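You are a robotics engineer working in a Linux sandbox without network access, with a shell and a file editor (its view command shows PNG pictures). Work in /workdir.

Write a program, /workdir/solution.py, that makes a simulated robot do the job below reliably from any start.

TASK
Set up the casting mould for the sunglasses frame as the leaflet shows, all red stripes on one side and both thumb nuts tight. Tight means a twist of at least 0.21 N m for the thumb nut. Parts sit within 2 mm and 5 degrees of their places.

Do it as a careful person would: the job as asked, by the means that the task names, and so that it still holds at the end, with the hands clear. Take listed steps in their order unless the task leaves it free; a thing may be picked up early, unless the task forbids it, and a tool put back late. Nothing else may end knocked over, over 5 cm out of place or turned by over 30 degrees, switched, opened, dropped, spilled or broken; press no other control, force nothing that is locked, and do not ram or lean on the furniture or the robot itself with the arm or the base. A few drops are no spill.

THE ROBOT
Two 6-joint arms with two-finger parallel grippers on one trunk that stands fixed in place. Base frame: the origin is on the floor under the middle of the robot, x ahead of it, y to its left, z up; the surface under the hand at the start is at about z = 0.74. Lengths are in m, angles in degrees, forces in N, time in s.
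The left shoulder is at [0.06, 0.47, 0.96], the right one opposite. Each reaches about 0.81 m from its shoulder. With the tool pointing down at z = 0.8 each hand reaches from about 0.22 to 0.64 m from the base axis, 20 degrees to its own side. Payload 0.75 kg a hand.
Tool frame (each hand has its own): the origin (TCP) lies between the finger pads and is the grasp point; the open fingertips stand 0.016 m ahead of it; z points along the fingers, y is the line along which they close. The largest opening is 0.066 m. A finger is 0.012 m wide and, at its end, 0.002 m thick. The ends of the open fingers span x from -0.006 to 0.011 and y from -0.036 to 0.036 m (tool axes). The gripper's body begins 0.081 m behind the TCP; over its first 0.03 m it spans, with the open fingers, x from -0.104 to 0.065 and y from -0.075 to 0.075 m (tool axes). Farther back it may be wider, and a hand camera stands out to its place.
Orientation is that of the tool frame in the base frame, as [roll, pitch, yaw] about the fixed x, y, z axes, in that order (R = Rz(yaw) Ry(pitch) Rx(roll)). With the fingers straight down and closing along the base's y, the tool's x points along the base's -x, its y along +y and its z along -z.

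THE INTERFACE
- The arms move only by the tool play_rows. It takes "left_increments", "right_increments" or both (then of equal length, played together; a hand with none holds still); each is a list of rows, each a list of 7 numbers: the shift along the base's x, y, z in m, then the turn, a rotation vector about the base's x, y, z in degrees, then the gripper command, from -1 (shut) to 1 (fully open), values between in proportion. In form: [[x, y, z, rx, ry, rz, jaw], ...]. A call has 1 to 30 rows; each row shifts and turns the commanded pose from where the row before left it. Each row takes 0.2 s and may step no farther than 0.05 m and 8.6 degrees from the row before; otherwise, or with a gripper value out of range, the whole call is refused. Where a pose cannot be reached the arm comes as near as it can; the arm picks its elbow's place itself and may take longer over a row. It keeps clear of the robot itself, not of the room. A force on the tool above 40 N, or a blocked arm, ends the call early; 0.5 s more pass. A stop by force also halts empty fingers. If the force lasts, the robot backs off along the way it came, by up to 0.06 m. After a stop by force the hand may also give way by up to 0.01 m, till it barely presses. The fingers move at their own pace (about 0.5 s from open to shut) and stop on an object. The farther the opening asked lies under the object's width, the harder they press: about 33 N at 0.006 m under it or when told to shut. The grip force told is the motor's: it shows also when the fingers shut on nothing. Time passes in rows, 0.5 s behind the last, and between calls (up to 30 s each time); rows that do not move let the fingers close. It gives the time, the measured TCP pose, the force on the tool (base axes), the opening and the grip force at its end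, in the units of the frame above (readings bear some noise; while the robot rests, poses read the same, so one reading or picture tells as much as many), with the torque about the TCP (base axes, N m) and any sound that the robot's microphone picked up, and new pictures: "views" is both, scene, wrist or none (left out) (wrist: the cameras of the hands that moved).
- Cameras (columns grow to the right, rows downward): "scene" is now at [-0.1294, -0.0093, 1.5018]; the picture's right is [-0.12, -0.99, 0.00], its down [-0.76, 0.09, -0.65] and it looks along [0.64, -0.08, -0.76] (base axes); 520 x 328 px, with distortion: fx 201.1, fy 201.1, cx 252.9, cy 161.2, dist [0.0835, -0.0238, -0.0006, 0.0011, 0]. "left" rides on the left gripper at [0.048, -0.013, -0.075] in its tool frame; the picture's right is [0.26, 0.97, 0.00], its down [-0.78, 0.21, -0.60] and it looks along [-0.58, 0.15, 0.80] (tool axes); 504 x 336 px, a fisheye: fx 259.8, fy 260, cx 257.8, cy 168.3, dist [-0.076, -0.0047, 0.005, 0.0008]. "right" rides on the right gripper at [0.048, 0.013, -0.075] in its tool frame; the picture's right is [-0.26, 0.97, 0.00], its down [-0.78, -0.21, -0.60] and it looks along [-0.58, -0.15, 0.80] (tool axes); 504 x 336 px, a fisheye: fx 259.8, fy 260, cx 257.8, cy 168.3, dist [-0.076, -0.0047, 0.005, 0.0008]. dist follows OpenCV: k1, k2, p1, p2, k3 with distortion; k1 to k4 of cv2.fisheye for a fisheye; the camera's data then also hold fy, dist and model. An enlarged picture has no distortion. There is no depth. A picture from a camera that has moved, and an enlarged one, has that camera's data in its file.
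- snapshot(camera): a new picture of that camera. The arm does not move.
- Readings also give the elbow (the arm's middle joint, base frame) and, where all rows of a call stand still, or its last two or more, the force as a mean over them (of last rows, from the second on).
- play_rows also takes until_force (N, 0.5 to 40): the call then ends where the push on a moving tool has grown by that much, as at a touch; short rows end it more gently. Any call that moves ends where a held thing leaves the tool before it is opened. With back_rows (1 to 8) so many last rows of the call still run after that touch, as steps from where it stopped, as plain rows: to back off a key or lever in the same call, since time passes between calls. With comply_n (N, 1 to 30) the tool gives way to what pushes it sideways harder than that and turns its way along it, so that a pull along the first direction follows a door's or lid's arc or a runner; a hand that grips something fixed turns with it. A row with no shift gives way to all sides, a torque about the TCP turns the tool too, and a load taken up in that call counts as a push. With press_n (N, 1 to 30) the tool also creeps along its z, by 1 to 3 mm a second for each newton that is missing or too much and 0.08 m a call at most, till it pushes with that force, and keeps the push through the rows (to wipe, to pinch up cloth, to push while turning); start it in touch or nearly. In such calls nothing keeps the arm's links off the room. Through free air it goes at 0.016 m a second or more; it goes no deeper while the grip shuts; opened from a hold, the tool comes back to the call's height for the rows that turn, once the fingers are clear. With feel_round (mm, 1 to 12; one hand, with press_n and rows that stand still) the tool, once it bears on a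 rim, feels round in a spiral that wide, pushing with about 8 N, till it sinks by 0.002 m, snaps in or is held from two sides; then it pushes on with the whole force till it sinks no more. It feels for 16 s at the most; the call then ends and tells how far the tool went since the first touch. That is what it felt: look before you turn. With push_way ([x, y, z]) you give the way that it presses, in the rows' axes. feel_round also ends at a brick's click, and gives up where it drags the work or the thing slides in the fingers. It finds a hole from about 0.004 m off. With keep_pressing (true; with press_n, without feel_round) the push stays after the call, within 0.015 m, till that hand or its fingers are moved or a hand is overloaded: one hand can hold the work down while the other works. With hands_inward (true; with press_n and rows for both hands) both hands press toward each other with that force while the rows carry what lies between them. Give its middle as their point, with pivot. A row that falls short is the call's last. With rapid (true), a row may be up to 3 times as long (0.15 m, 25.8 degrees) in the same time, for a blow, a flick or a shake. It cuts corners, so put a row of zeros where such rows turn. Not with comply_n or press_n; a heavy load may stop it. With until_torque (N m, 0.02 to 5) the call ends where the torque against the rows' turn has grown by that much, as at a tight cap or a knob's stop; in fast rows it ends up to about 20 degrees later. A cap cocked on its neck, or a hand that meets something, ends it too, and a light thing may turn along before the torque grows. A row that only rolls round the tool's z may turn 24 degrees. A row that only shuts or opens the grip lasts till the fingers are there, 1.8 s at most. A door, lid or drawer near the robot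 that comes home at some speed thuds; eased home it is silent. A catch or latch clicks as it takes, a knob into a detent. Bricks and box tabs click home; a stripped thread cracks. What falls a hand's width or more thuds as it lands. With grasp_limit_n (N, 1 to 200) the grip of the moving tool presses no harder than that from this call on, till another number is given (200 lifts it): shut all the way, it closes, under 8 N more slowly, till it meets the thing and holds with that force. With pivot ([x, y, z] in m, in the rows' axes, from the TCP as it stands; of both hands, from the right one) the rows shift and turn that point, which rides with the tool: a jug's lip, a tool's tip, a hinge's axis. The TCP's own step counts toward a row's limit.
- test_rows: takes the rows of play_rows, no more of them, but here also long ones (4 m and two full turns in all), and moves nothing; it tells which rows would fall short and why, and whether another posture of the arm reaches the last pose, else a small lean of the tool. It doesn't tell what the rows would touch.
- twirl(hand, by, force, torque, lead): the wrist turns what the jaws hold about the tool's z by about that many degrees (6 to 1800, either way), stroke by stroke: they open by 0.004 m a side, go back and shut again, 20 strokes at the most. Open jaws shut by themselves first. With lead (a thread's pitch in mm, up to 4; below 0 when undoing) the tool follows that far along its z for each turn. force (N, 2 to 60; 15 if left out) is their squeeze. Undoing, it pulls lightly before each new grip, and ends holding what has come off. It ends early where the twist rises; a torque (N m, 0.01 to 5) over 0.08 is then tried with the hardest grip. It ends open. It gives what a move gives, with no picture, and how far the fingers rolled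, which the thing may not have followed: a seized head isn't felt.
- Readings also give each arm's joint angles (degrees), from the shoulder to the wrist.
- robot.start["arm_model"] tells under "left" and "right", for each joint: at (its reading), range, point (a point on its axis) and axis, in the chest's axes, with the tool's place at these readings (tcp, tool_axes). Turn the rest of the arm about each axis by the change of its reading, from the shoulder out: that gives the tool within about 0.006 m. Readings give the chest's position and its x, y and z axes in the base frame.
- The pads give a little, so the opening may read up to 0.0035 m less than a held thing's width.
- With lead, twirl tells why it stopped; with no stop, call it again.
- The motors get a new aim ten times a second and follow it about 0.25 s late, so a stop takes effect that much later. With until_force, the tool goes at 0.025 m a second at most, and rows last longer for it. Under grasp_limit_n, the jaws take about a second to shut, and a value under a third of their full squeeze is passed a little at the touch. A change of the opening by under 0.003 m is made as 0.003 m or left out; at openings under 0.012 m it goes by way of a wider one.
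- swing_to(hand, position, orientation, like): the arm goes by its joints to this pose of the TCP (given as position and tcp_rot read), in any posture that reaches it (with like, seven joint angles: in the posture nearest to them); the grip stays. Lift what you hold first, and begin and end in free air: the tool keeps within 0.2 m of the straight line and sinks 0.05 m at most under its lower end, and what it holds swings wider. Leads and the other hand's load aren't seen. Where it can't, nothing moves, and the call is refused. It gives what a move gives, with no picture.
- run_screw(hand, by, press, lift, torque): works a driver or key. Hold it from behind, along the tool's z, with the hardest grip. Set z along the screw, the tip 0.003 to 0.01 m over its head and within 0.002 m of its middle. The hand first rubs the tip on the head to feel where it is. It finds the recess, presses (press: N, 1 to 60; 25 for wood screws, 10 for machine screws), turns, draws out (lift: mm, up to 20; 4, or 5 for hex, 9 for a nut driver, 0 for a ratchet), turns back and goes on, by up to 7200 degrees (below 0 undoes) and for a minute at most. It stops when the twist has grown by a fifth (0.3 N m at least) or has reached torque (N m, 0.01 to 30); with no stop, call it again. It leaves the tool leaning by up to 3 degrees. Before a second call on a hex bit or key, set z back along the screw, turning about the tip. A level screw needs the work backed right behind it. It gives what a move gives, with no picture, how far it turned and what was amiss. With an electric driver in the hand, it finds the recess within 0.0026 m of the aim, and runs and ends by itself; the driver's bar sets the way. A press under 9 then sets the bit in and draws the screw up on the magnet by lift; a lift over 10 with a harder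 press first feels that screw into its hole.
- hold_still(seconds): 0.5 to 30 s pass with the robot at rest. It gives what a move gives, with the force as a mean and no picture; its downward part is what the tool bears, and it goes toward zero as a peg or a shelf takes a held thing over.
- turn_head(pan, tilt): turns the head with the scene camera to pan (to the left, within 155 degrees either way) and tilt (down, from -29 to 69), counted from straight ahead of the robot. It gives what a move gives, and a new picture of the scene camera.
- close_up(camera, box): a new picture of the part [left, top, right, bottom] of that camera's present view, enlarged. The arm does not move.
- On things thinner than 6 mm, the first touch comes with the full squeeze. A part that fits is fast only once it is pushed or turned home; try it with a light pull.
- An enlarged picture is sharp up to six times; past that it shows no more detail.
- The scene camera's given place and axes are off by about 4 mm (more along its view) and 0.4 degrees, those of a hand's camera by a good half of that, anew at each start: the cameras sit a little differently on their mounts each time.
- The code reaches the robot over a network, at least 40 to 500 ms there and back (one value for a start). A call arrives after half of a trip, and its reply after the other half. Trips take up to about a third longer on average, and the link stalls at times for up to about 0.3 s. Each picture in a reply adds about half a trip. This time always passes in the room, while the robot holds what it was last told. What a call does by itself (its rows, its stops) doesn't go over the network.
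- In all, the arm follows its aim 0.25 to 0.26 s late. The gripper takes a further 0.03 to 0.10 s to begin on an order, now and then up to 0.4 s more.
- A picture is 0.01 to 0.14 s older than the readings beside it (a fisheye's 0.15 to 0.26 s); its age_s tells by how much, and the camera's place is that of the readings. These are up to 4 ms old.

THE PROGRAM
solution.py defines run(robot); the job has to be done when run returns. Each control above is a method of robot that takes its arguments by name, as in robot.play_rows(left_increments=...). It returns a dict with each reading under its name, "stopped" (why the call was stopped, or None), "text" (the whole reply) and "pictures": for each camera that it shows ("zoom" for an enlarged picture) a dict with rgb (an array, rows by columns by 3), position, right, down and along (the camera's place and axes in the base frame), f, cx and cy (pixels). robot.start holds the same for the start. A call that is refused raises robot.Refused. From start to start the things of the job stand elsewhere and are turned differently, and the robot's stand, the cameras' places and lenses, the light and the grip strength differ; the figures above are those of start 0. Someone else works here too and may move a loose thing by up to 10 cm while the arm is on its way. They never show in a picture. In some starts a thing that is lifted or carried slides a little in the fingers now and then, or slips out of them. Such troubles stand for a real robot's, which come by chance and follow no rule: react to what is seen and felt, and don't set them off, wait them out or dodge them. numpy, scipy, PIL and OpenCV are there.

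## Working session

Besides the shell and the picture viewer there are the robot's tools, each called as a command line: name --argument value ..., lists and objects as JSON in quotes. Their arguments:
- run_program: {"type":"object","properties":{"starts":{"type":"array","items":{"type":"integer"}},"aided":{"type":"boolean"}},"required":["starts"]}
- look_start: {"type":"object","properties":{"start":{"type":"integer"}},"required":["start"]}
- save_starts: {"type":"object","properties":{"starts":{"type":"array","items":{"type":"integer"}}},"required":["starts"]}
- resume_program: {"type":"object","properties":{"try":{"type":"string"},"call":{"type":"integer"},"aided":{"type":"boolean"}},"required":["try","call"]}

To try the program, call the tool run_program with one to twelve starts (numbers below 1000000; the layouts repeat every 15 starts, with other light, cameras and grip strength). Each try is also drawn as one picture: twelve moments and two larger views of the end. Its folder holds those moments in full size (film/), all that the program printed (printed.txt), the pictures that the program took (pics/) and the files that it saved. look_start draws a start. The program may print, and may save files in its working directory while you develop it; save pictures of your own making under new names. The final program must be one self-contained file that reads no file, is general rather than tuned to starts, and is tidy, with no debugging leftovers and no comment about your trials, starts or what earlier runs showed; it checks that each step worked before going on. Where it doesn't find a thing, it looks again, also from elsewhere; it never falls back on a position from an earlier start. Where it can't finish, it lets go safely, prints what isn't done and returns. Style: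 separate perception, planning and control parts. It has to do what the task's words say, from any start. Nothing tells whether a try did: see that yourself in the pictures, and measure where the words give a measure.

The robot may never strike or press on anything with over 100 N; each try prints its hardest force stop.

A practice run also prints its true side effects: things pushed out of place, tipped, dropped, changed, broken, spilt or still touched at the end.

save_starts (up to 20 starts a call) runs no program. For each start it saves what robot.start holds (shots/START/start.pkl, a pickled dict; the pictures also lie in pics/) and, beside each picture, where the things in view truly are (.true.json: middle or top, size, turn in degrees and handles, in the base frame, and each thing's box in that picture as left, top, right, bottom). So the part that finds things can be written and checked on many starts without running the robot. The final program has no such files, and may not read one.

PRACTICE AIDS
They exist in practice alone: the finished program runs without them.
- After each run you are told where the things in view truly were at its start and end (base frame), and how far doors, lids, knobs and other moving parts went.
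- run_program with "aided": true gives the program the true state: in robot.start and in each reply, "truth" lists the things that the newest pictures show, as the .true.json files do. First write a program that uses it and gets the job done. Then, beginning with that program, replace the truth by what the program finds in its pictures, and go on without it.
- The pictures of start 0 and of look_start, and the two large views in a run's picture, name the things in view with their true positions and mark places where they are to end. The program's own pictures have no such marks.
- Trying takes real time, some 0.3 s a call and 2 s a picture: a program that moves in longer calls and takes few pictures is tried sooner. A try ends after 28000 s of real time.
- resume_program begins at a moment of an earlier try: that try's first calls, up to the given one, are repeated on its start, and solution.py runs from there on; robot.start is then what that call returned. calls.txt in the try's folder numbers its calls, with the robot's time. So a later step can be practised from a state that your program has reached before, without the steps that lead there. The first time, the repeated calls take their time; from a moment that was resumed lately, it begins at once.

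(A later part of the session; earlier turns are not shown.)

```bash
cd /workdir && ls -la . src dev exp && wc -l src/*.py
```

```text
.:
total 124
drwxr-xr-x 10 agent agent  4096 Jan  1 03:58 .
drwxr-xr-x 22 root  root   4096 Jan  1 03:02 ..
-rw-r--r--  1 agent agent   313 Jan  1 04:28 build.py
drwxr-xr-x  3 agent agent  4096 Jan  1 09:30 dev
drwxr-xr-x  2 agent agent  4096 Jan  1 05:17 exp
-rw-r--r--  1 agent agent   521 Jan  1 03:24 mont.py
drwxr-xr-x  2 agent agent  4096 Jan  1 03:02 pics
drwxr-xr-x 44 agent agent  4096 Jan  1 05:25 runs
drwxr-xr-x 17 agent agent  4096 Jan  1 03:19 shots
-rw-r--r--  1 agent agent 67163 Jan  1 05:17 solution.py
drwxr-xr-x  2 agent agent  4096 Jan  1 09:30 src
drwxr-xr-x  3 agent agent  4096 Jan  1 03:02 start0
drwxr-xr-x  2 agent agent  4096 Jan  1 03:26 v

dev:
total 896
drwxr-xr-x  3 agent agent   4096 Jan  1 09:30 .
drwxr-xr-x 10 agent agent   4096 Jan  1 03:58 ..
drwxr-xr-x  2 agent agent   4096 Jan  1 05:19 __pycache__
-rw-r--r--  1 agent agent   4398 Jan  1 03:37 ba.py
-rw-r--r--  1 agent agent   1185 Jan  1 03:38 c1.py
-rw-r--r--  1 agent agent    769 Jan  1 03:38 c2.py
-rw-r--r--  1 agent agent   2279 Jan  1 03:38 c3.py
-rw-r--r--  1 agent agent   1347 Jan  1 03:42 c4.py
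-rw-r--r--  1 agent agent    403 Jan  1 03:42 c5.py
-rw-r--r--  1 agent agent 126072 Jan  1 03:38 cal2.pkl
-rw-r--r--  1 agent agent 126015 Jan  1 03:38 cal4.pkl
-rw-r--r--  1 agent agent 241871 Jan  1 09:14 colours.pk
-rw-r--r--  1 agent agent    254 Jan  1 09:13 d1.py
-rw-r--r--  1 agent agent   2675 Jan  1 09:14 d2.py
-rw-r--r--  1 agent agent    694 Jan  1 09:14 d3.py
-rw-r--r--  1 agent agent    735 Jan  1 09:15 d4.py
-rw-r--r--  1 agent agent    640 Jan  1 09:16 d5.py
-rw-r--r--  1 agent agent   2995 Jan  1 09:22 d6.py
-rw-r--r--  1 agent agent    523 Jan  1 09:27 d7.py
-rw-r--r--  1 agent agent   1140 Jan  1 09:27 d8.py
-rw-r--r--  1 agent agent   2214 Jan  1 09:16 ds.py
-rw-r--r--  1 agent agent   4198 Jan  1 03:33 fit.py
-rw-r--r--  1 agent agent   2850 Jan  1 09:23 found0.pk
-rw-r--r--  1 agent agent   2850 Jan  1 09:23 found1.pk
-rw-r--r--  1 agent agent   2850 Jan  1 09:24 found11.pk
-rw-r--r--  1 agent agent   2850 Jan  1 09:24 found12.pk
-rw-r--r--  1 agent agent   2850 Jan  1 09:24 found13.pk
-rw-r--r--  1 agent agent   2850 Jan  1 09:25 found14.pk
-rw-r--r--  1 agent agent   2850 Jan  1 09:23 found2.pk
-rw-r--r--  1 agent agent   2850 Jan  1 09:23 found3.pk
-rw-r--r--  1 agent agent   2850 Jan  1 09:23 found5.pk
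-rw-r--r--  1 agent agent   2850 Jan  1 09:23 found6.pk
-rw-r--r--  1 agent agent   2850 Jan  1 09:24 found7.pk
-rw-r--r--  1 agent agent   2850 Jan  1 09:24 found8.pk
-rw-r--r--  1 agent agent   2850 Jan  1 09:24 found9.pk
-rw-r--r--  1 agent agent   1133 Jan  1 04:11 g1.py
-rw-r--r--  1 agent agent    205 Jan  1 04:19 g10.py
-rw-r--r--  1 agent agent   1152 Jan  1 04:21 g11.py
-rw-r--r--  1 agent agent    448 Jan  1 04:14 g2.py
-rw-r--r--  1 agent agent    963 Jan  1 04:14 g3.py
-rw-r--r--  1 agent agent   2984 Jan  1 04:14 g4.py
-rw-r--r--  1 agent agent    283 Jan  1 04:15 g5.py
-rw-r--r--  1 agent agent   2161 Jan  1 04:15 g6.py
-rw-r--r--  1 agent agent    543 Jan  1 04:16 g7.py
-rw-r--r--  1 agent agent   1840 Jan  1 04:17 g8.py
-rw-r--r--  1 agent agent    497 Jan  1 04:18 g9.py
-rw-r--r--  1 agent agent   2564 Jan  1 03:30 h.py
-rw-r--r--  1 agent agent  39255 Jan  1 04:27 hints.pkl
-rw-r--r--  1 agent agent    613 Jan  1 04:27 hints.py
-rw-r--r--  1 agent agent   1537 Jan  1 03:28 kin.py
-rw-r--r--  1 agent agent   2235 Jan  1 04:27 ld.py
-rw-r--r--  1 agent agent  91518 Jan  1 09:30 lib.py
-rw-r--r--  1 agent agent    839 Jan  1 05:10 m1.py
-rw-r--r--  1 agent agent   1334 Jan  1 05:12 m2.py
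-rw-r--r--  1 agent agent   1159 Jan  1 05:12 m3.py
-rw-r--r--  1 agent agent   6227 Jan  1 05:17 old_common.py
-rw-r--r--  1 agent agent   6803 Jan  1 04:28 old_job.py
-rw-r--r--  1 agent agent    918 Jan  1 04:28 p1.py
-rw-r--r--  1 agent agent   1636 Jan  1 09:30 p2.py
-rw-r--r--  1 agent agent   1815 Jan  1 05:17 rec.py
-rw-r--r--  1 agent agent   1054 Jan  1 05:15 s1.py
-rw-r--r--  1 agent agent    849 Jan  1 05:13 s2.py
-rw-r--r--  1 agent agent   3979 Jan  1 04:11 sb.py
-rw-r--r--  1 agent agent   3229 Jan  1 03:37 solid.py
-rw-r--r--  1 agent agent   1952 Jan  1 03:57 t1.py
-rw-r--r--  1 agent agent   2145 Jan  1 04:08 t2.py
-rw-r--r--  1 agent agent    578 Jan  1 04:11 t3.py
-rw-r--r--  1 agent agent    546 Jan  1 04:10 t4.py
-rw-r--r--  1 agent agent   1114 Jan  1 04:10 t5.py
-rw-r--r--  1 agent agent   1800 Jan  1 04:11 t6.py

exp:
total 20
drwxr-xr-x  2 agent agent 4096 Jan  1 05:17 .
drwxr-xr-x 10 agent agent 4096 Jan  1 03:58 ..
-rw-r--r--  1 agent agent  284 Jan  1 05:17 common.py
-rw-r--r--  1 agent agent 1279 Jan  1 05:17 data.py
-rw-r--r--  1 agent agent 1731 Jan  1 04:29 x.py

src:
total 120
drwxr-xr-x  2 agent agent  4096 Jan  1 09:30 .
drwxr-xr-x 10 agent agent  4096 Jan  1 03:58 ..
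-rw-r--r--  1 agent agent  7471 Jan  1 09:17 a_base.py
-rw-r--r--  1 agent agent  6621 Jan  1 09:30 b_solid.py
-rw-r--r--  1 agent agent 10138 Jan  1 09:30 c_parts.py
-rw-r--r--  1 agent agent 16797 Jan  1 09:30 d_vision.py
-rw-r--r--  1 agent agent 13266 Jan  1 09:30 e_survey.py
-rw-r--r--  1 agent agent 12608 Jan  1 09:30 f_plan.py
-rw-r--r--  1 agent agent  6779 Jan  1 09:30 g_control.py
-rw-r--r--  1 agent agent  8287 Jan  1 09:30 h_place.py
-rw-r--r--  1 agent agent  9551 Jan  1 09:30 i_job.py
  206 src/a_base.py
  129 src/b_solid.py
  183 src/c_parts.py
  308 src/d_vision.py
  204 src/e_survey.py
  257 src/f_plan.py
  130 src/g_control.py
  151 src/h_place.py
  184 src/i_job.py
 1752 total
```

```bash
cd /workdir && cat src/a_base.py src/b_solid.py
```

```text
"""Sets up the casting mould for the sunglasses frame, in the order of its leaflet.

The file has five parts: geometry and models, perception, planning, control and the job.
Poses are 4 x 4 matrices in the base frame, in metres. Shapes are drawn in millimetres.
"""
import functools
import itertools

import cv2
import numpy as np
from scipy import ndimage
from scipy.sparse.csgraph import dijkstra
from scipy.spatial import ConvexHull
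from scipy.spatial.transform import Rotation

MM = 1e-3
DEG = np.pi / 180
TABLE = 0.74
UP = np.array([0.0, 0.0, 1.0])
SIDES = ("right", "left")
OPEN = 0.066


class Trouble(Exception):
    """A step did not work as planned."""


# ======================================================================================
# Geometry and models
# ======================================================================================

def unit(v):
    return v / (np.linalg.norm(v, axis=-1, keepdims=True) + 1e-12)


def rot_x(a):
    c, s = np.cos(a), np.sin(a)
    return np.array([[1, 0, 0], [0, c, -s], [0, s, c]])


def rot_y(a):
    c, s = np.cos(a), np.sin(a)
    return np.array([[c, 0, s], [0, 1, 0], [-s, 0, c]])


def rot_z(a):
    c, s = np.cos(a), np.sin(a)
    return np.array([[c, -s, 0], [s, c, 0], [0, 0, 1]])


def rotation(vector):
    return cv2.Rodrigues(np.asarray(vector, float))[0]


def rotation_vector(matrix):
    return Rotation.from_matrix(matrix).as_rotvec()


def frame(axes=None, place=(0, 0, 0)):
    pose = np.eye(4)
    if axes is not None:
        pose[:3, :3] = axes
    pose[:3, 3] = place
    return pose


def flat_frame(x, y, z, yaw):
    return frame(rot_z(yaw), (x, y, z))


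def inverse(pose):
    return frame(pose[:3, :3].T, -pose[:3, :3].T @ pose[:3, 3])


def apply(pose, points):
    """Points carried by a pose, or by each of a stack of poses."""
    if pose.ndim > 2:
        return points @ pose[:, :3, :3].transpose(0, 2, 1) + pose[:, None, :3, 3]
    return points @ pose[:3, :3].T + pose[:3, 3]


def shifted(pose, shift):
    pose = pose.copy()
    pose[..., :3, 3] += shift
    return pose


def raised(pose, height):
    return shifted(pose, UP * height)


def from_twist(twist):
    """The pose, or stack of poses, for a shift and a rotation vector."""
    pose = np.tile(np.eye(4), twist.shape[:-1] + (1, 1))
    pose[..., :3, :3] = Rotation.from_rotvec(twist[..., 3:]).as_matrix() if twist.ndim > 1 else rotation(twist[3:])
    pose[..., :3, 3] = twist[..., :3]
    return pose


def to_twist(pose):
    return np.r_[pose[:3, 3], rotation_vector(pose[:3, :3])]


def yaw_of(pose):
    return np.arctan2(pose[1, 0], pose[0, 0])


def wrapped(angle):
    return (angle + np.pi) % (2 * np.pi) - np.pi


def tool_axes(heading, lean, spin):
    """Fingers down, leaning their tips towards the heading, rolled about their own axis."""
    return rot_z(heading) @ rot_y(-lean) @ np.diag([-1.0, 1, -1]) @ rot_z(spin)


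def between(start, goal, step):
    """Poses on the straight way from one to the other, the first left out."""
    shift, turn = goal[:3, 3] - start[:3, 3], rotation_vector(goal[:3, :3] @ start[:3, :3].T)
    count = int(max(np.linalg.norm(shift), 0.1 * np.linalg.norm(turn)) / step) + 1
    return [frame(rotation(turn * share) @ start[:3, :3], start[:3, 3] + shift * share)
            for share in np.linspace(0, 1, count + 1)[1:]]


def camera_frame(picture):
    u, _, v = np.linalg.svd(np.stack([picture["right"], picture["down"], picture["along"]], 1))
    return frame(u @ v, picture["position"])


class ArmModel:
    """Kinematics of one arm, with the errors of its joint readings and of its camera mount."""

    UPPER, FORE, HAND = np.array([0.06, 0, 0.3]), 0.3, 0.2
    HAND_TO_TOOL = np.array([[0, 0, 1.0], [0, 1, 0], [-1, 0, 0]])
    LOW = np.array([-165, -95, 31, -165, 12, -166]) * DEG
    HIGH = np.array([165, 67, 168, 165, 119, 166]) * DEG

    def __init__(self, side, start):
        self.side = side
        self.shoulder = np.array([0.06, 0.47 if side == "left" else -0.47, 0.96])
        tool = frame(np.array(start["arm_model"][side]["tool_axes"]).T, start[side + "_position"])
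        tool[:3, :3] = rotation(rotation_vector(tool[:3, :3]))
        self.given_mount = inverse(tool) @ camera_frame(start["pictures"][side])
        self.seen_mount = self.given_mount
        self.errors = np.zeros(12)

    @property
    def mount(self):
        return self.seen_mount @ from_twist(self.errors[6:])

    def chain(self, q):
        """A point on each joint's axis, the axes, and the tool's pose."""
        upper = rot_z(q[0]) @ rot_y(q[1])
        elbow = self.shoulder + upper @ self.UPPER
        fore = upper @ rot_y(q[2] - np.pi / 2) @ rot_x(q[3])
        wrist = elbow + self.FORE * fore[:, 0]
        hand = fore @ rot_y(q[4]) @ rot_x(q[5])
        points = np.array([self.shoulder, self.shoulder, elbow, wrist, wrist, wrist])
        axes = np.array([UP, upper[:, 1], upper[:, 1], fore[:, 0], fore[:, 1], hand[:, 0]])
        return points, axes, frame(hand @ self.HAND_TO_TOOL, wrist + self.HAND * hand[:, 0])

    def forward(self, q):
        return self.chain(q)[2]

    def backward(self, pose):
        """Joint angles for a pose or a stack of them; beyond its reach the arm is taken as stretched out."""
        x, y, z = np.moveaxis(pose[..., :3, 3] - self.HAND * pose[..., :3, 2] - self.shoulder, -1, 0)
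        upper, bend = np.linalg.norm(self.UPPER), np.arctan2(self.UPPER[0], self.UPPER[2])
        span = np.clip(np.sqrt(x * x + y * y + z * z), 0.01, upper + self.FORE - 1e-9)
        at_shoulder = np.arccos((upper ** 2 + span ** 2 - self.FORE ** 2) / (2 * upper * span))
        at_elbow = np.arccos((upper ** 2 + self.FORE ** 2 - span ** 2) / (2 * upper * self.FORE))
        q0 = np.arctan2(y, x)
        q1 = np.pi / 2 - np.arctan2(z, np.hypot(x, y)) - at_shoulder - bend
        q2 = np.pi - at_elbow + bend
        c, s, level, drop = np.cos(q0), np.sin(q0), np.sin(q1 + q2), -np.cos(q1 + q2)
        fore = np.array([[c * level, s * level, -drop], [-s, c, 0 * c], [c * drop, s * drop, level]])
        m = np.moveaxis(fore, (0, 1), (-2, -1)) @ pose[..., :3, :3] @ self.HAND_TO_TOOL.T
        return np.stack([q0, q1, q2, np.arctan2(m[..., 1, 0], -m[..., 2, 0]), np.arccos(np.clip(m[..., 0, 0], -1, 1)),
                         np.arctan2(m[..., 0, 1], m[..., 0, 2])], -1)

    def load(self, q):
        """The torque of the arm's own weight on each joint."""
        points, axes, tool = self.chain(q)
        shoulder, elbow, wrist = points[1:4]
        weights = ((7.7, shoulder + 0.68 * (elbow - shoulder)), (7.2, elbow + 0.63 * (wrist - elbow)),
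                   (8.0, wrist + 0.105 * tool[:3, 2]))
        borne = np.array([[1, 1, 0, 0, 0, 0], [1, 1, 1, 0, 0, 0], [1, 1, 1, 1, 1, 1]])
        return sum(on * weight * (np.cross(UP, place - points) * axes).sum(1)
                   for on, (weight, place) in zip(borne, weights))

    def true_pose(self, q):
        return self.forward(q + self.errors[:6])

    def joints_for(self, pose):
        """The readings at which the tool truly has this pose."""
        return self.backward(pose) - self.errors[:6]

    def leeway(self, q):
        """How far inside their limits the joints are."""
        return np.minimum(q - self.LOW, self.HIGH - q)

    def reaches(self, pose):
        return self.leeway(self.joints_for(pose)).min(-1) > 0

    def joints_at(self, picture):
        return self.backward(camera_frame(picture) @ inverse(self.given_mount))


def circle(radius, x=0, y=0, corners=32):
    angles = (np.arange(corners) + 0.5) * 2 * np.pi / corners
    radius = radius * (1 + (np.pi / corners) ** 2 / 4)
    return np.c_[x + radius * np.cos(angles), y + radius * np.sin(angles)]


def rounded(outline, radius):
    """An anticlockwise convex outline with its corners rounded off."""
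    core = grown(np.asarray(outline, float), -radius)
    way = np.roll(core, -1, 0) - core
    after = np.arctan2(-way[:, 0], way[:, 1])
    before = np.roll(after, 1)
    angles = before[:, None] + wrapped(after - before)[:, None] * np.linspace(0, 1, 5)
    return (core[:, None] + radius * np.dstack([np.cos(angles), np.sin(angles)])).reshape(-1, 2)


def box(length, width, radius=0, x=0, y=0):
    outline = np.array([[1, 1], [-1, 1], [-1, -1], [1, -1]]) * [length / 2, width / 2] + [x, y]
    return rounded(outline, radius) if radius else outline


def grown(outline, by):
    way = unit(np.roll(outline, -1, 0) - outline)
    after = np.c_[way[:, 1], -way[:, 0]]
    before = np.roll(after, 1, 0)
    return outline + by * (after + before) / (1 + (after * before).sum(1))[:, None]


class Solid:
    """A shape made of convex pieces, with sample points on its edges and on its faces."""

    def __init__(self, spacing):
        self.spacing = spacing
        self.pieces, self.edge_sets, self.stripe = [], [], None

    def add_edges(self, a, b, face_a, face_b, ring):
        steps = np.linalg.norm(b - a, axis=1) / self.spacing
        counts = (np.diff(np.round(np.r_[0, np.cumsum(steps)])) if ring else np.round(steps)).astype(int)
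        edge = np.repeat(np.arange(len(a)), counts)
        rank = np.arange(len(edge)) - (np.cumsum(counts) - counts)[edge]
        points = a[edge] + (b - a)[edge] * ((rank + 0.5) / counts[edge])[:, None]
        self.edge_sets.append((points * MM, unit(b - a)[edge], face_a[edge], face_b[edge]))

    def loft(self, rings, hollow=False, stands=False):
        """A piece through outlines at rising heights, or the mouth of a hole."""
        a = np.array([np.c_[outline, np.full(len(outline), z)] for outline, z in rings])
        b = np.roll(a, -1, 1)
        walls = unit(np.cross((b - a)[:-1] + (b - a)[1:], a[1:] - a[:-1])) * (-1 if hollow else 1)
        top = np.tile(UP, (1, a.shape[1], 1))
        faces = np.concatenate([top if stands else -top, walls, top])
        for k in range(hollow, len(a)):
            self.add_edges(a[k], b[k], faces[k], faces[k + 1], True)
        if not hollow:
            for k, wall in enumerate(walls):
                self.add_edges(a[k], a[k + 1], np.roll(wall, 1, 0), wall, False)
            self.pieces.append(a.reshape(-1, 3) * MM)
        return self

    def prism(self, outline, low, high, top=0, bottom=0):
        rings = [(grown(outline, -bottom), low)] if bottom else []
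        rings += [(outline, low + bottom), (outline, high - top)]
        return self.loft(rings + ([(grown(outline, -top), high)] if top else []))

    def turned(self, profile, x=0, y=0, stands=False):
        return self.loft([(circle(radius, x, y), z) for radius, z in profile], stands=stands)

    def hole(self, outline, z, chamfer=0, through=False):
        rings, first = [(outline, z - chamfer - 1), (outline, z - chamfer)], len(self.edge_sets)
        self.loft(rings + ([(grown(outline, chamfer), z)] if chamfer else []), hollow=True)
        for edges in self.edge_sets[first:] if through else ():
            points, *ways = (vectors * [1, 1, -1] for vectors in edges)
            self.edge_sets.append((points + UP * z * MM, *ways))
        return self

    def plate(self, outline, low, high):
        """A piece through an outline in the x-z plane."""
        self.pieces.append(np.array([(x, y, z) for x, z in outline for y in (low, high)]) * MM)
        return self

    def mark(self, points):
        """The red stripe, painted on a flat face."""
        self.stripe = points.mean(0) * MM
        facing = np.tile(unit(np.cross(points[1] - points[0], points[2] - points[1])), (len(points), 1))
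        self.add_edges(points, np.roll(points, -1, 0), facing, facing / 2, True)
        return self

    def finish(self):
        self.points, self.ways, self.face_a, self.face_b = map(np.concatenate, zip(*self.edge_sets))
        self.sharp = (self.face_a * self.face_b).sum(1) < 0.87
        hulls = [ConvexHull(piece) for piece in self.pieces]
        self.planes = [np.unique(hull.equations.round(6), axis=0) for hull in hulls]
        self.corners = np.concatenate([piece[hull.vertices] for piece, hull in zip(self.pieces, hulls)])
        self.middle = (self.corners.min(0) + self.corners.max(0)) / 2
        self.radius = np.linalg.norm(self.corners - self.middle, axis=1).max()
        self.boxes = np.array([(piece.min(0), piece.max(0)) for piece in self.pieces])
        self.cloud = self.points[np.unique(np.round(self.points / (1.5 * MM)), axis=0, return_index=True)[1]]
        return self

    def seen_edges(self, eye):
        """Which edge points show from this place: the outline and the sharp edges."""
        view = eye - self.points
        a, b = (self.face_a * view).sum(1) > 0, (self.face_b * view).sum(1) > 0
        seen = np.flatnonzero((a ^ b) | (a & b & self.sharp))
        return seen[~self.hides(self.points[seen], eye)] if len(self.pieces) > 1 else seen

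    def hides(self, points, eye, margin=-0.25 * MM):
        """Which of the points lie behind the shape, grown by the margin."""
        hidden = np.zeros(len(points), bool)
        rays = unit(points - eye)
        offset = self.middle - eye
        near = np.flatnonzero(offset @ offset - (rays @ offset) ** 2 < (self.radius + 2 * abs(margin)) ** 2)
        for planes in self.planes if len(near) else ():
            at_point = points[near] @ planes[:, :3].T + planes[:, 3] - margin
            drop = at_point - (planes[:, :3] @ eye + planes[:, 3] - margin)
            crossing = at_point / np.where(np.abs(drop) < 1e-12, -1e-12, drop)
            enter = np.where(drop >= 1e-12, crossing, 0).max(1).clip(0)
            leave = np.where(drop < 1e-12, crossing, 1).min(1).clip(max=1)
            hidden[near] |= enter < leave
        return hidden

    def distance(self, points, limit):
        """A lower bound of the points' distance from the shape, up to the limit; below zero inside it."""
        for planes, (low, high) in zip(self.planes, self.boxes):
            near = points[((points > low - max(limit, 0)) & (points < high + max(limit, 0))).all(1)]
            if len(near):
                limit = min(limit, (near @ planes[:, :3].T + planes[:, 3]).max(1).min())
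        return limit
```

```bash
cd /workdir && cat src/c_parts.py
```

```text
class Kind:
    """A sort of part: its shape, the turns that leave it alike, and where the fingertips may pinch it.

    A pinch is a point in the part, the bearing of the line along which the fingers close, and the width there.
    `entry` is how far the part travels from the mouth of its place to its seat, and `slip` how much of that
    it may go by itself. `lies` holds the other ways in which it rests: tipped by an angle towards a bearing.
    """

    def __init__(self, name, colour, solid, pinches, entry, slip, folds=1, flips=False, lies=(), rolls=(0,), cap=99):
        self.name, self.colour, self.solid, self.pinches, self.rolls = name, colour, solid.finish(), pinches, rolls
        self.entry, self.slip, self.round, self.large = entry * MM, slip * MM, folds > 2, solid.radius > 0.05
        rests = [rot_y(tilt * DEG) @ rot_z(-bearing * DEG) for tilt, bearing in ((0, 0), *lies)]
        self.rests = np.array([frame(axes, -(axes @ solid.middle) * [1, 1, 0] - UP * (solid.corners @ axes[2]).min()) for axes in rests])
        self.height, self.cap = solid.corners[:, 2].max(), cap * MM
        self.turns = np.array([frame(rot_z(2 * np.pi * k / folds)) for k in range(folds)])
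        self.alike = np.r_[self.turns, frame(rot_y(np.pi), UP * self.height) @ self.turns] if flips else self.turns

    def probes(self):
        """Points within the part, and points a little outside it."""
        low, high = self.solid.corners.min(0) - 4 * MM, self.solid.corners.max(0) + 4 * MM
        points = np.random.default_rng(0).uniform(low, high, (6000, 3))
        depth = np.min([(points @ planes[:, :3].T + planes[:, 3]).max(1) for planes in self.solid.planes], axis=0)
        shows = points[:, 2] > self.height - self.cap
        return points[shows & (depth < 0)][:60], points[shows & (depth > 1.5 * MM) & (depth < 4 * MM)][:60]


class Thing:
    """A body in the room."""

    def __init__(self, solid, pose, kind=None, colours=()):
        self.solid, self.pose, self.kind = solid, pose, kind
        self.colours = [kind.colour] + ["pale"] * (kind.colour == "grey") if kind else colours

    @property
    def body(self):
        return self.solid, self.pose

    @property
    def middle(self):
        return apply(self.pose, self.solid.middle)


ROUND = 24
STUD, STUD_TOP = 97, 70
BOARD, BLOCKS = 12 * MM, 19 * MM
LENS = np.array([(24, 17), (23.4, 18.4), (22.1, 19), (-23.5, 19), (-24.8, 18.4), (-25.4, 17), (-25.3, 9.8), (-24, 1.3),
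                 (-18.8, -12.9), (-16.1, -15.5), (-9.8, -18.3), (-6.1, -19), (6, -19), (9.4, -18.5), (16.4, -15.8),
                 (18.9, -13.2), (20.2, -10.4), (23.6, 1.9), (24, 5.1)])
NOSE = rounded([(4.5, 10), (-4.5, 10), (-9, -10), (9, -10)], 2)


def mirrored(outline, side):
    return (outline * [side, 1])[::side]


def pin_shape(radius, height, chamfer):
    return Solid(0.7).prism(circle(radius), 0, height, chamfer, chamfer)


def lens_kind(colour, side):
    solid = Solid(1).prism(mirrored(LENS, side), 0, 22, 1.2, 1.2).hole(circle(4.5), 22, 1.2, True)
    pinches = [((0, 0, 14), 90, 38), ((0, 0, 16.5), 90, 38), ((-0.7 * side, 10, 14), 0, 49.4)]
    return Kind(colour + " lens core", colour, solid, pinches, 16, 1.5, lies=[(90, 90), (180, 0)])


def plate_shape(height, chamfer, level, gap, rim):
    """What the cavity plate and the cover share: the stripe, the holes for studs and pins, the places of the cores."""
    solid = Solid(1.2).prism(box(224, 60, 5), 0, height, top=chamfer)
    for side in (-1, 1):
        solid.hole(circle(4.65, STUD * side), height, chamfer).hole(circle(3.35, 82 * side, -20 * side), height, chamfer)
        solid.hole(mirrored(grown(LENS, gap) + [35, 0], side), level, rim)
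        solid.hole(box(6 + 2 * gap, 10 + 2 * gap, 0, 68 * side, 11), level, rim)
    solid.hole(grown(NOSE, gap) + [0, -9], level, rim)
    return solid.mark(np.insert(box(60, 5.2, 0, 30, height / 2), 1, -30, axis=1))


def cavity_shape():
    solid = plate_shape(14, 0.4, 9, 0.35, 0)
    return solid.hole(circle(4.45, -35), 4).hole(circle(4.45, 35), 4)


def cover_shape():
    solid = plate_shape(12, 0.6, 12, 0.75, 0.6).hole(circle(4.35, 0, 18), 12, 0.6)
    return solid.hole(circle(3.45, -68, -17), 12, 0.6).hole(circle(3.45, 68, -17), 12, 0.6)


def bar_shape():
    solid = Solid(1.2).prism(box(220, 18, 3), 0, 8, top=0.6)
    return solid.hole(circle(4.65, -STUD), 8, 0.6).hole(circle(4.65, STUD), 8, 0.6)


def bolster_shape():
    solid = Solid(1.2).prism(box(248, 90, 6), 0, 14, top=0.5)
    for side in (-1, 1):
        solid.turned([(3.95, 14), (3.95, STUD_TOP - 1.8), (3, STUD_TOP)], STUD * side, stands=True)
        solid.hole(circle(4.15, 35 * side), 14, 0.5)
    return solid.mark(np.c_[box(60, 6, 0, 30, -38), np.full(4, 14)]).finish()


def board_shape():
    return Solid(3).prism(box(250, 250), 0, 12).finish()


def peg_shape():
    """What stands up from the board of the small parts."""
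    solid = Solid(0.8).turned([(3.3, 12), (3.3, 22)], 22, -28, True).turned([(3.3, 12), (3.3, 22)], 22, -89.5, True)
    return solid.prism(box(17, 17, 0, 22, 36), 12, 18.5).prism(box(17, 17, 0, 22, 92), 12, 18.5).finish()


def on_axis(width, *heights):
    return [((0, 0, z), 0, width) for z in heights]


ON_SIDE, ON_HEAD = (90, 0), (180, 0)
CORE_PIN = Kind("core pin", "pale", pin_shape(4, 28, 1.2), on_axis(8, 19, 22), 8, 1, ROUND, True, [ON_SIDE], cap=3)
GUIDE_PIN = Kind("guide pin", "black", pin_shape(3, 22, 1), on_axis(6, 15, 17.5), 10, 1, ROUND, True, [ON_SIDE])
BLUE_CORE, YELLOW_CORE = lens_kind("blue", -1), lens_kind("yellow", 1)
INSERT = Kind("hinge insert", "yellow", Solid(0.7).prism(box(6, 10), 0, 22, 1, 1),
              [((0, 0, z), bearing, width) for z in (15, 17.5) for bearing, width in ((0, 6), (90, 10))],
              10, 1.5, 2, True, [ON_SIDE, (90, 90)])
NOSE_CORE = Kind("nose core", "orange", Solid(0.8).prism(NOSE, 0, 22, 1.2, 1.2),
                 [pinch for z in (15, 17.5) for pinch in (((0, 0, z), 90, 20), ((0, -3, z), 0, 15))],
                 10, 1.5, 1, True, [(90, -90), (90, 12.7)])
CAVITY = Kind("cavity plate", "grey", cavity_shape(), [((0, 0, z), 90, 60) for z in (6, 8)], 56, 2)
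COVER = Kind("cover plate", "teal", cover_shape(), [((0, 0, z), 90, 60) for z in (5, 7)], 42, 2)
BAR = Kind("clamp bar", "black", bar_shape(), [((0, 0, z), 90, 18) for z in (3, 4.5)], 30, 3, rolls=(0, -10, 10, -20, 20))
WASHER = Kind("washer", "pale", Solid(0.7).prism(circle(10), 0, 5, 0.3, 0.3).hole(circle(4.35), 5, 1, True), on_axis(20, 1.3, 2.3),
              22, 4, ROUND, True)
NUT = Kind("thumb nut", "yellow", Solid(0.8).prism(circle(8.5), 0, 5).prism(circle(13.85), 5, 15).hole(circle(4.35), 15, 0, True),
           on_axis(28, 8, 10), 8, 0, ROUND, lies=[ON_SIDE, ON_HEAD])
FUNNEL = Kind("funnel", "red", Solid(1).prism(circle(4), 0, 7, bottom=0.8).prism(circle(6.9), 7, 18)
              .turned([(6.9, 18), (16.9, 33.6), (16.9, 45)]).hole(circle(13.9), 45), on_axis(34, 37, 39.5),
              7, 0, ROUND, lies=[(70, 0), ON_HEAD])
RISER = Kind("riser", "pale", Solid(0.8).prism(circle(3.1), 0, 7, bottom=0.6).prism(circle(6), 7, 45).hole(circle(2.95), 45),
             on_axis(12, 27, 35, 40), 7, 0, ROUND, lies=[ON_SIDE, ON_HEAD])

# The leaflet: each part's kind and its place on the bolster, with x to the right and y to the back.
LEAFLET = [(CORE_PIN, 35, 0, 6), (CORE_PIN, -35, 0, 6), (CAVITY, 0, 0, 14), (BLUE_CORE, -35, 0, 18), (YELLOW_CORE, 35, 0, 18),
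           (INSERT, -68, 11, 18), (INSERT, 68, 11, 18), (NOSE_CORE, 0, -9, 18), (GUIDE_PIN, -82, 20, 18), (GUIDE_PIN, 82, -20, 18),
           (COVER, 0, 0, 28), (BAR, 0, 0, 40), (WASHER, -STUD, 0, 48), (WASHER, STUD, 0, 48), (NUT, -STUD, 0, 53), (NUT, STUD, 0, 53),
           (FUNNEL, 0, 18, 33), (RISER, -68, -17, 33), (RISER, 68, -17, 33)]


def finger_ring(back, front, inner, outer, z):
    return box(front - back, outer - inner, 0, (front + back) / 2, (inner + outer) / 2), z


FINGERTIP = Solid(0.8).loft([finger_ring(-20.2, 19.3, 5.4, 24.6, -36), finger_ring(-0.9, 9.2, 0, 1.4, 16)]).finish()
FINGER = (Solid(3).loft([finger_ring(-20.2, 19.3, 5.4, 24.6, -36), finger_ring(-0.9, 9.2, 0, 1.4, 16)])
          .loft([finger_ring(-22, 22, 7, 28, -78), finger_ring(-30, 30, 6.8, 29, -54), finger_ring(-25, 28, 6, 28, -42),
                 finger_ring(-20.2, 19.3, 5.4, 24.6, -36)]).finish())
RAIL = Solid(5).prism(box(50, 154, 0, -5), -102, -78).finish()
PALM = (Solid(5).prism(box(58, 162, 0, -5), -106, -74).prism(box(70, 62, 0, -6), -220, -106)
        .plate([(20, -84), (45, -74), (57, -70), (68, -81), (60, -96), (20, -96)], -25, 25)
        .plate([(-104, -93), (-120, -117), (-75, -142), (-40, -140), (-40, -117)], -28, 28).finish())
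FOREARM = Solid(10).prism(box(90, 90), -20, 330).finish()
PINCH = np.array([4, 0, 15.5]) * MM


def hand_bodies(tool, width, palm=RAIL, finger=FINGER):
    """The fingers and the body behind them."""
    fingers = [(finger, tool @ frame(np.diag([1, side, 1]), (0, side * width / 2, 0))) for side in (1, -1)]
    return fingers + [(palm, tool)] * bool(palm)


# Colours as redness, blueness and brightness counted from the table's, each with how far it may stray.
COLOURS = {"table": ((0, 0, -0.2), (0.03, 0.04, 0.35)), "wood": ((0.28, -0.21, 0.1), (0.07, 0.1, 0.5)),
           "grey": ((0.13, 0.1, 0.2), (0.045, 0.07, 0.4)), "teal": ((-0.65, -0.05, -0.2), (0.25, 0.15, 0.6)),
           "black": ((0.1, 0.05, -1.7), (0.25, 0.25, 0.45)), "red": ((1.25, -0.3, -0.6), (0.25, 0.25, 1)),
           "blue": ((-0.3, 0.57, -0.3), (0.2, 0.15, 1)), "orange": ((0.7, -0.72, -0.2), (0.1, 0.25, 0.7)),
           "yellow": ((0.32, -1.25, -0.4), (0.13, 0.36, 1)), "pale": ((0.17, 0.02, 0.1), (0.05, 0.065, 0.7))}


def likeness(tints, colour):
    """From 0 to 1. Where the picture is burnt out, a colour looks less red than it is."""
    middle, spread = np.float32(COLOURS[colour])
    off, burnt = tints[..., :3] - middle, tints[..., 3]
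    off[..., 0] += np.clip(-off[..., 0], 0, 0.15 * burnt)
    off[..., 1] -= np.clip(off[..., 1], 0, 0.3 * burnt * max(-middle[1], 0))
    return (1 - burnt * (colour == "table")) / (1 + (off ** 2 @ spread ** -2) ** 2 / 9)
```

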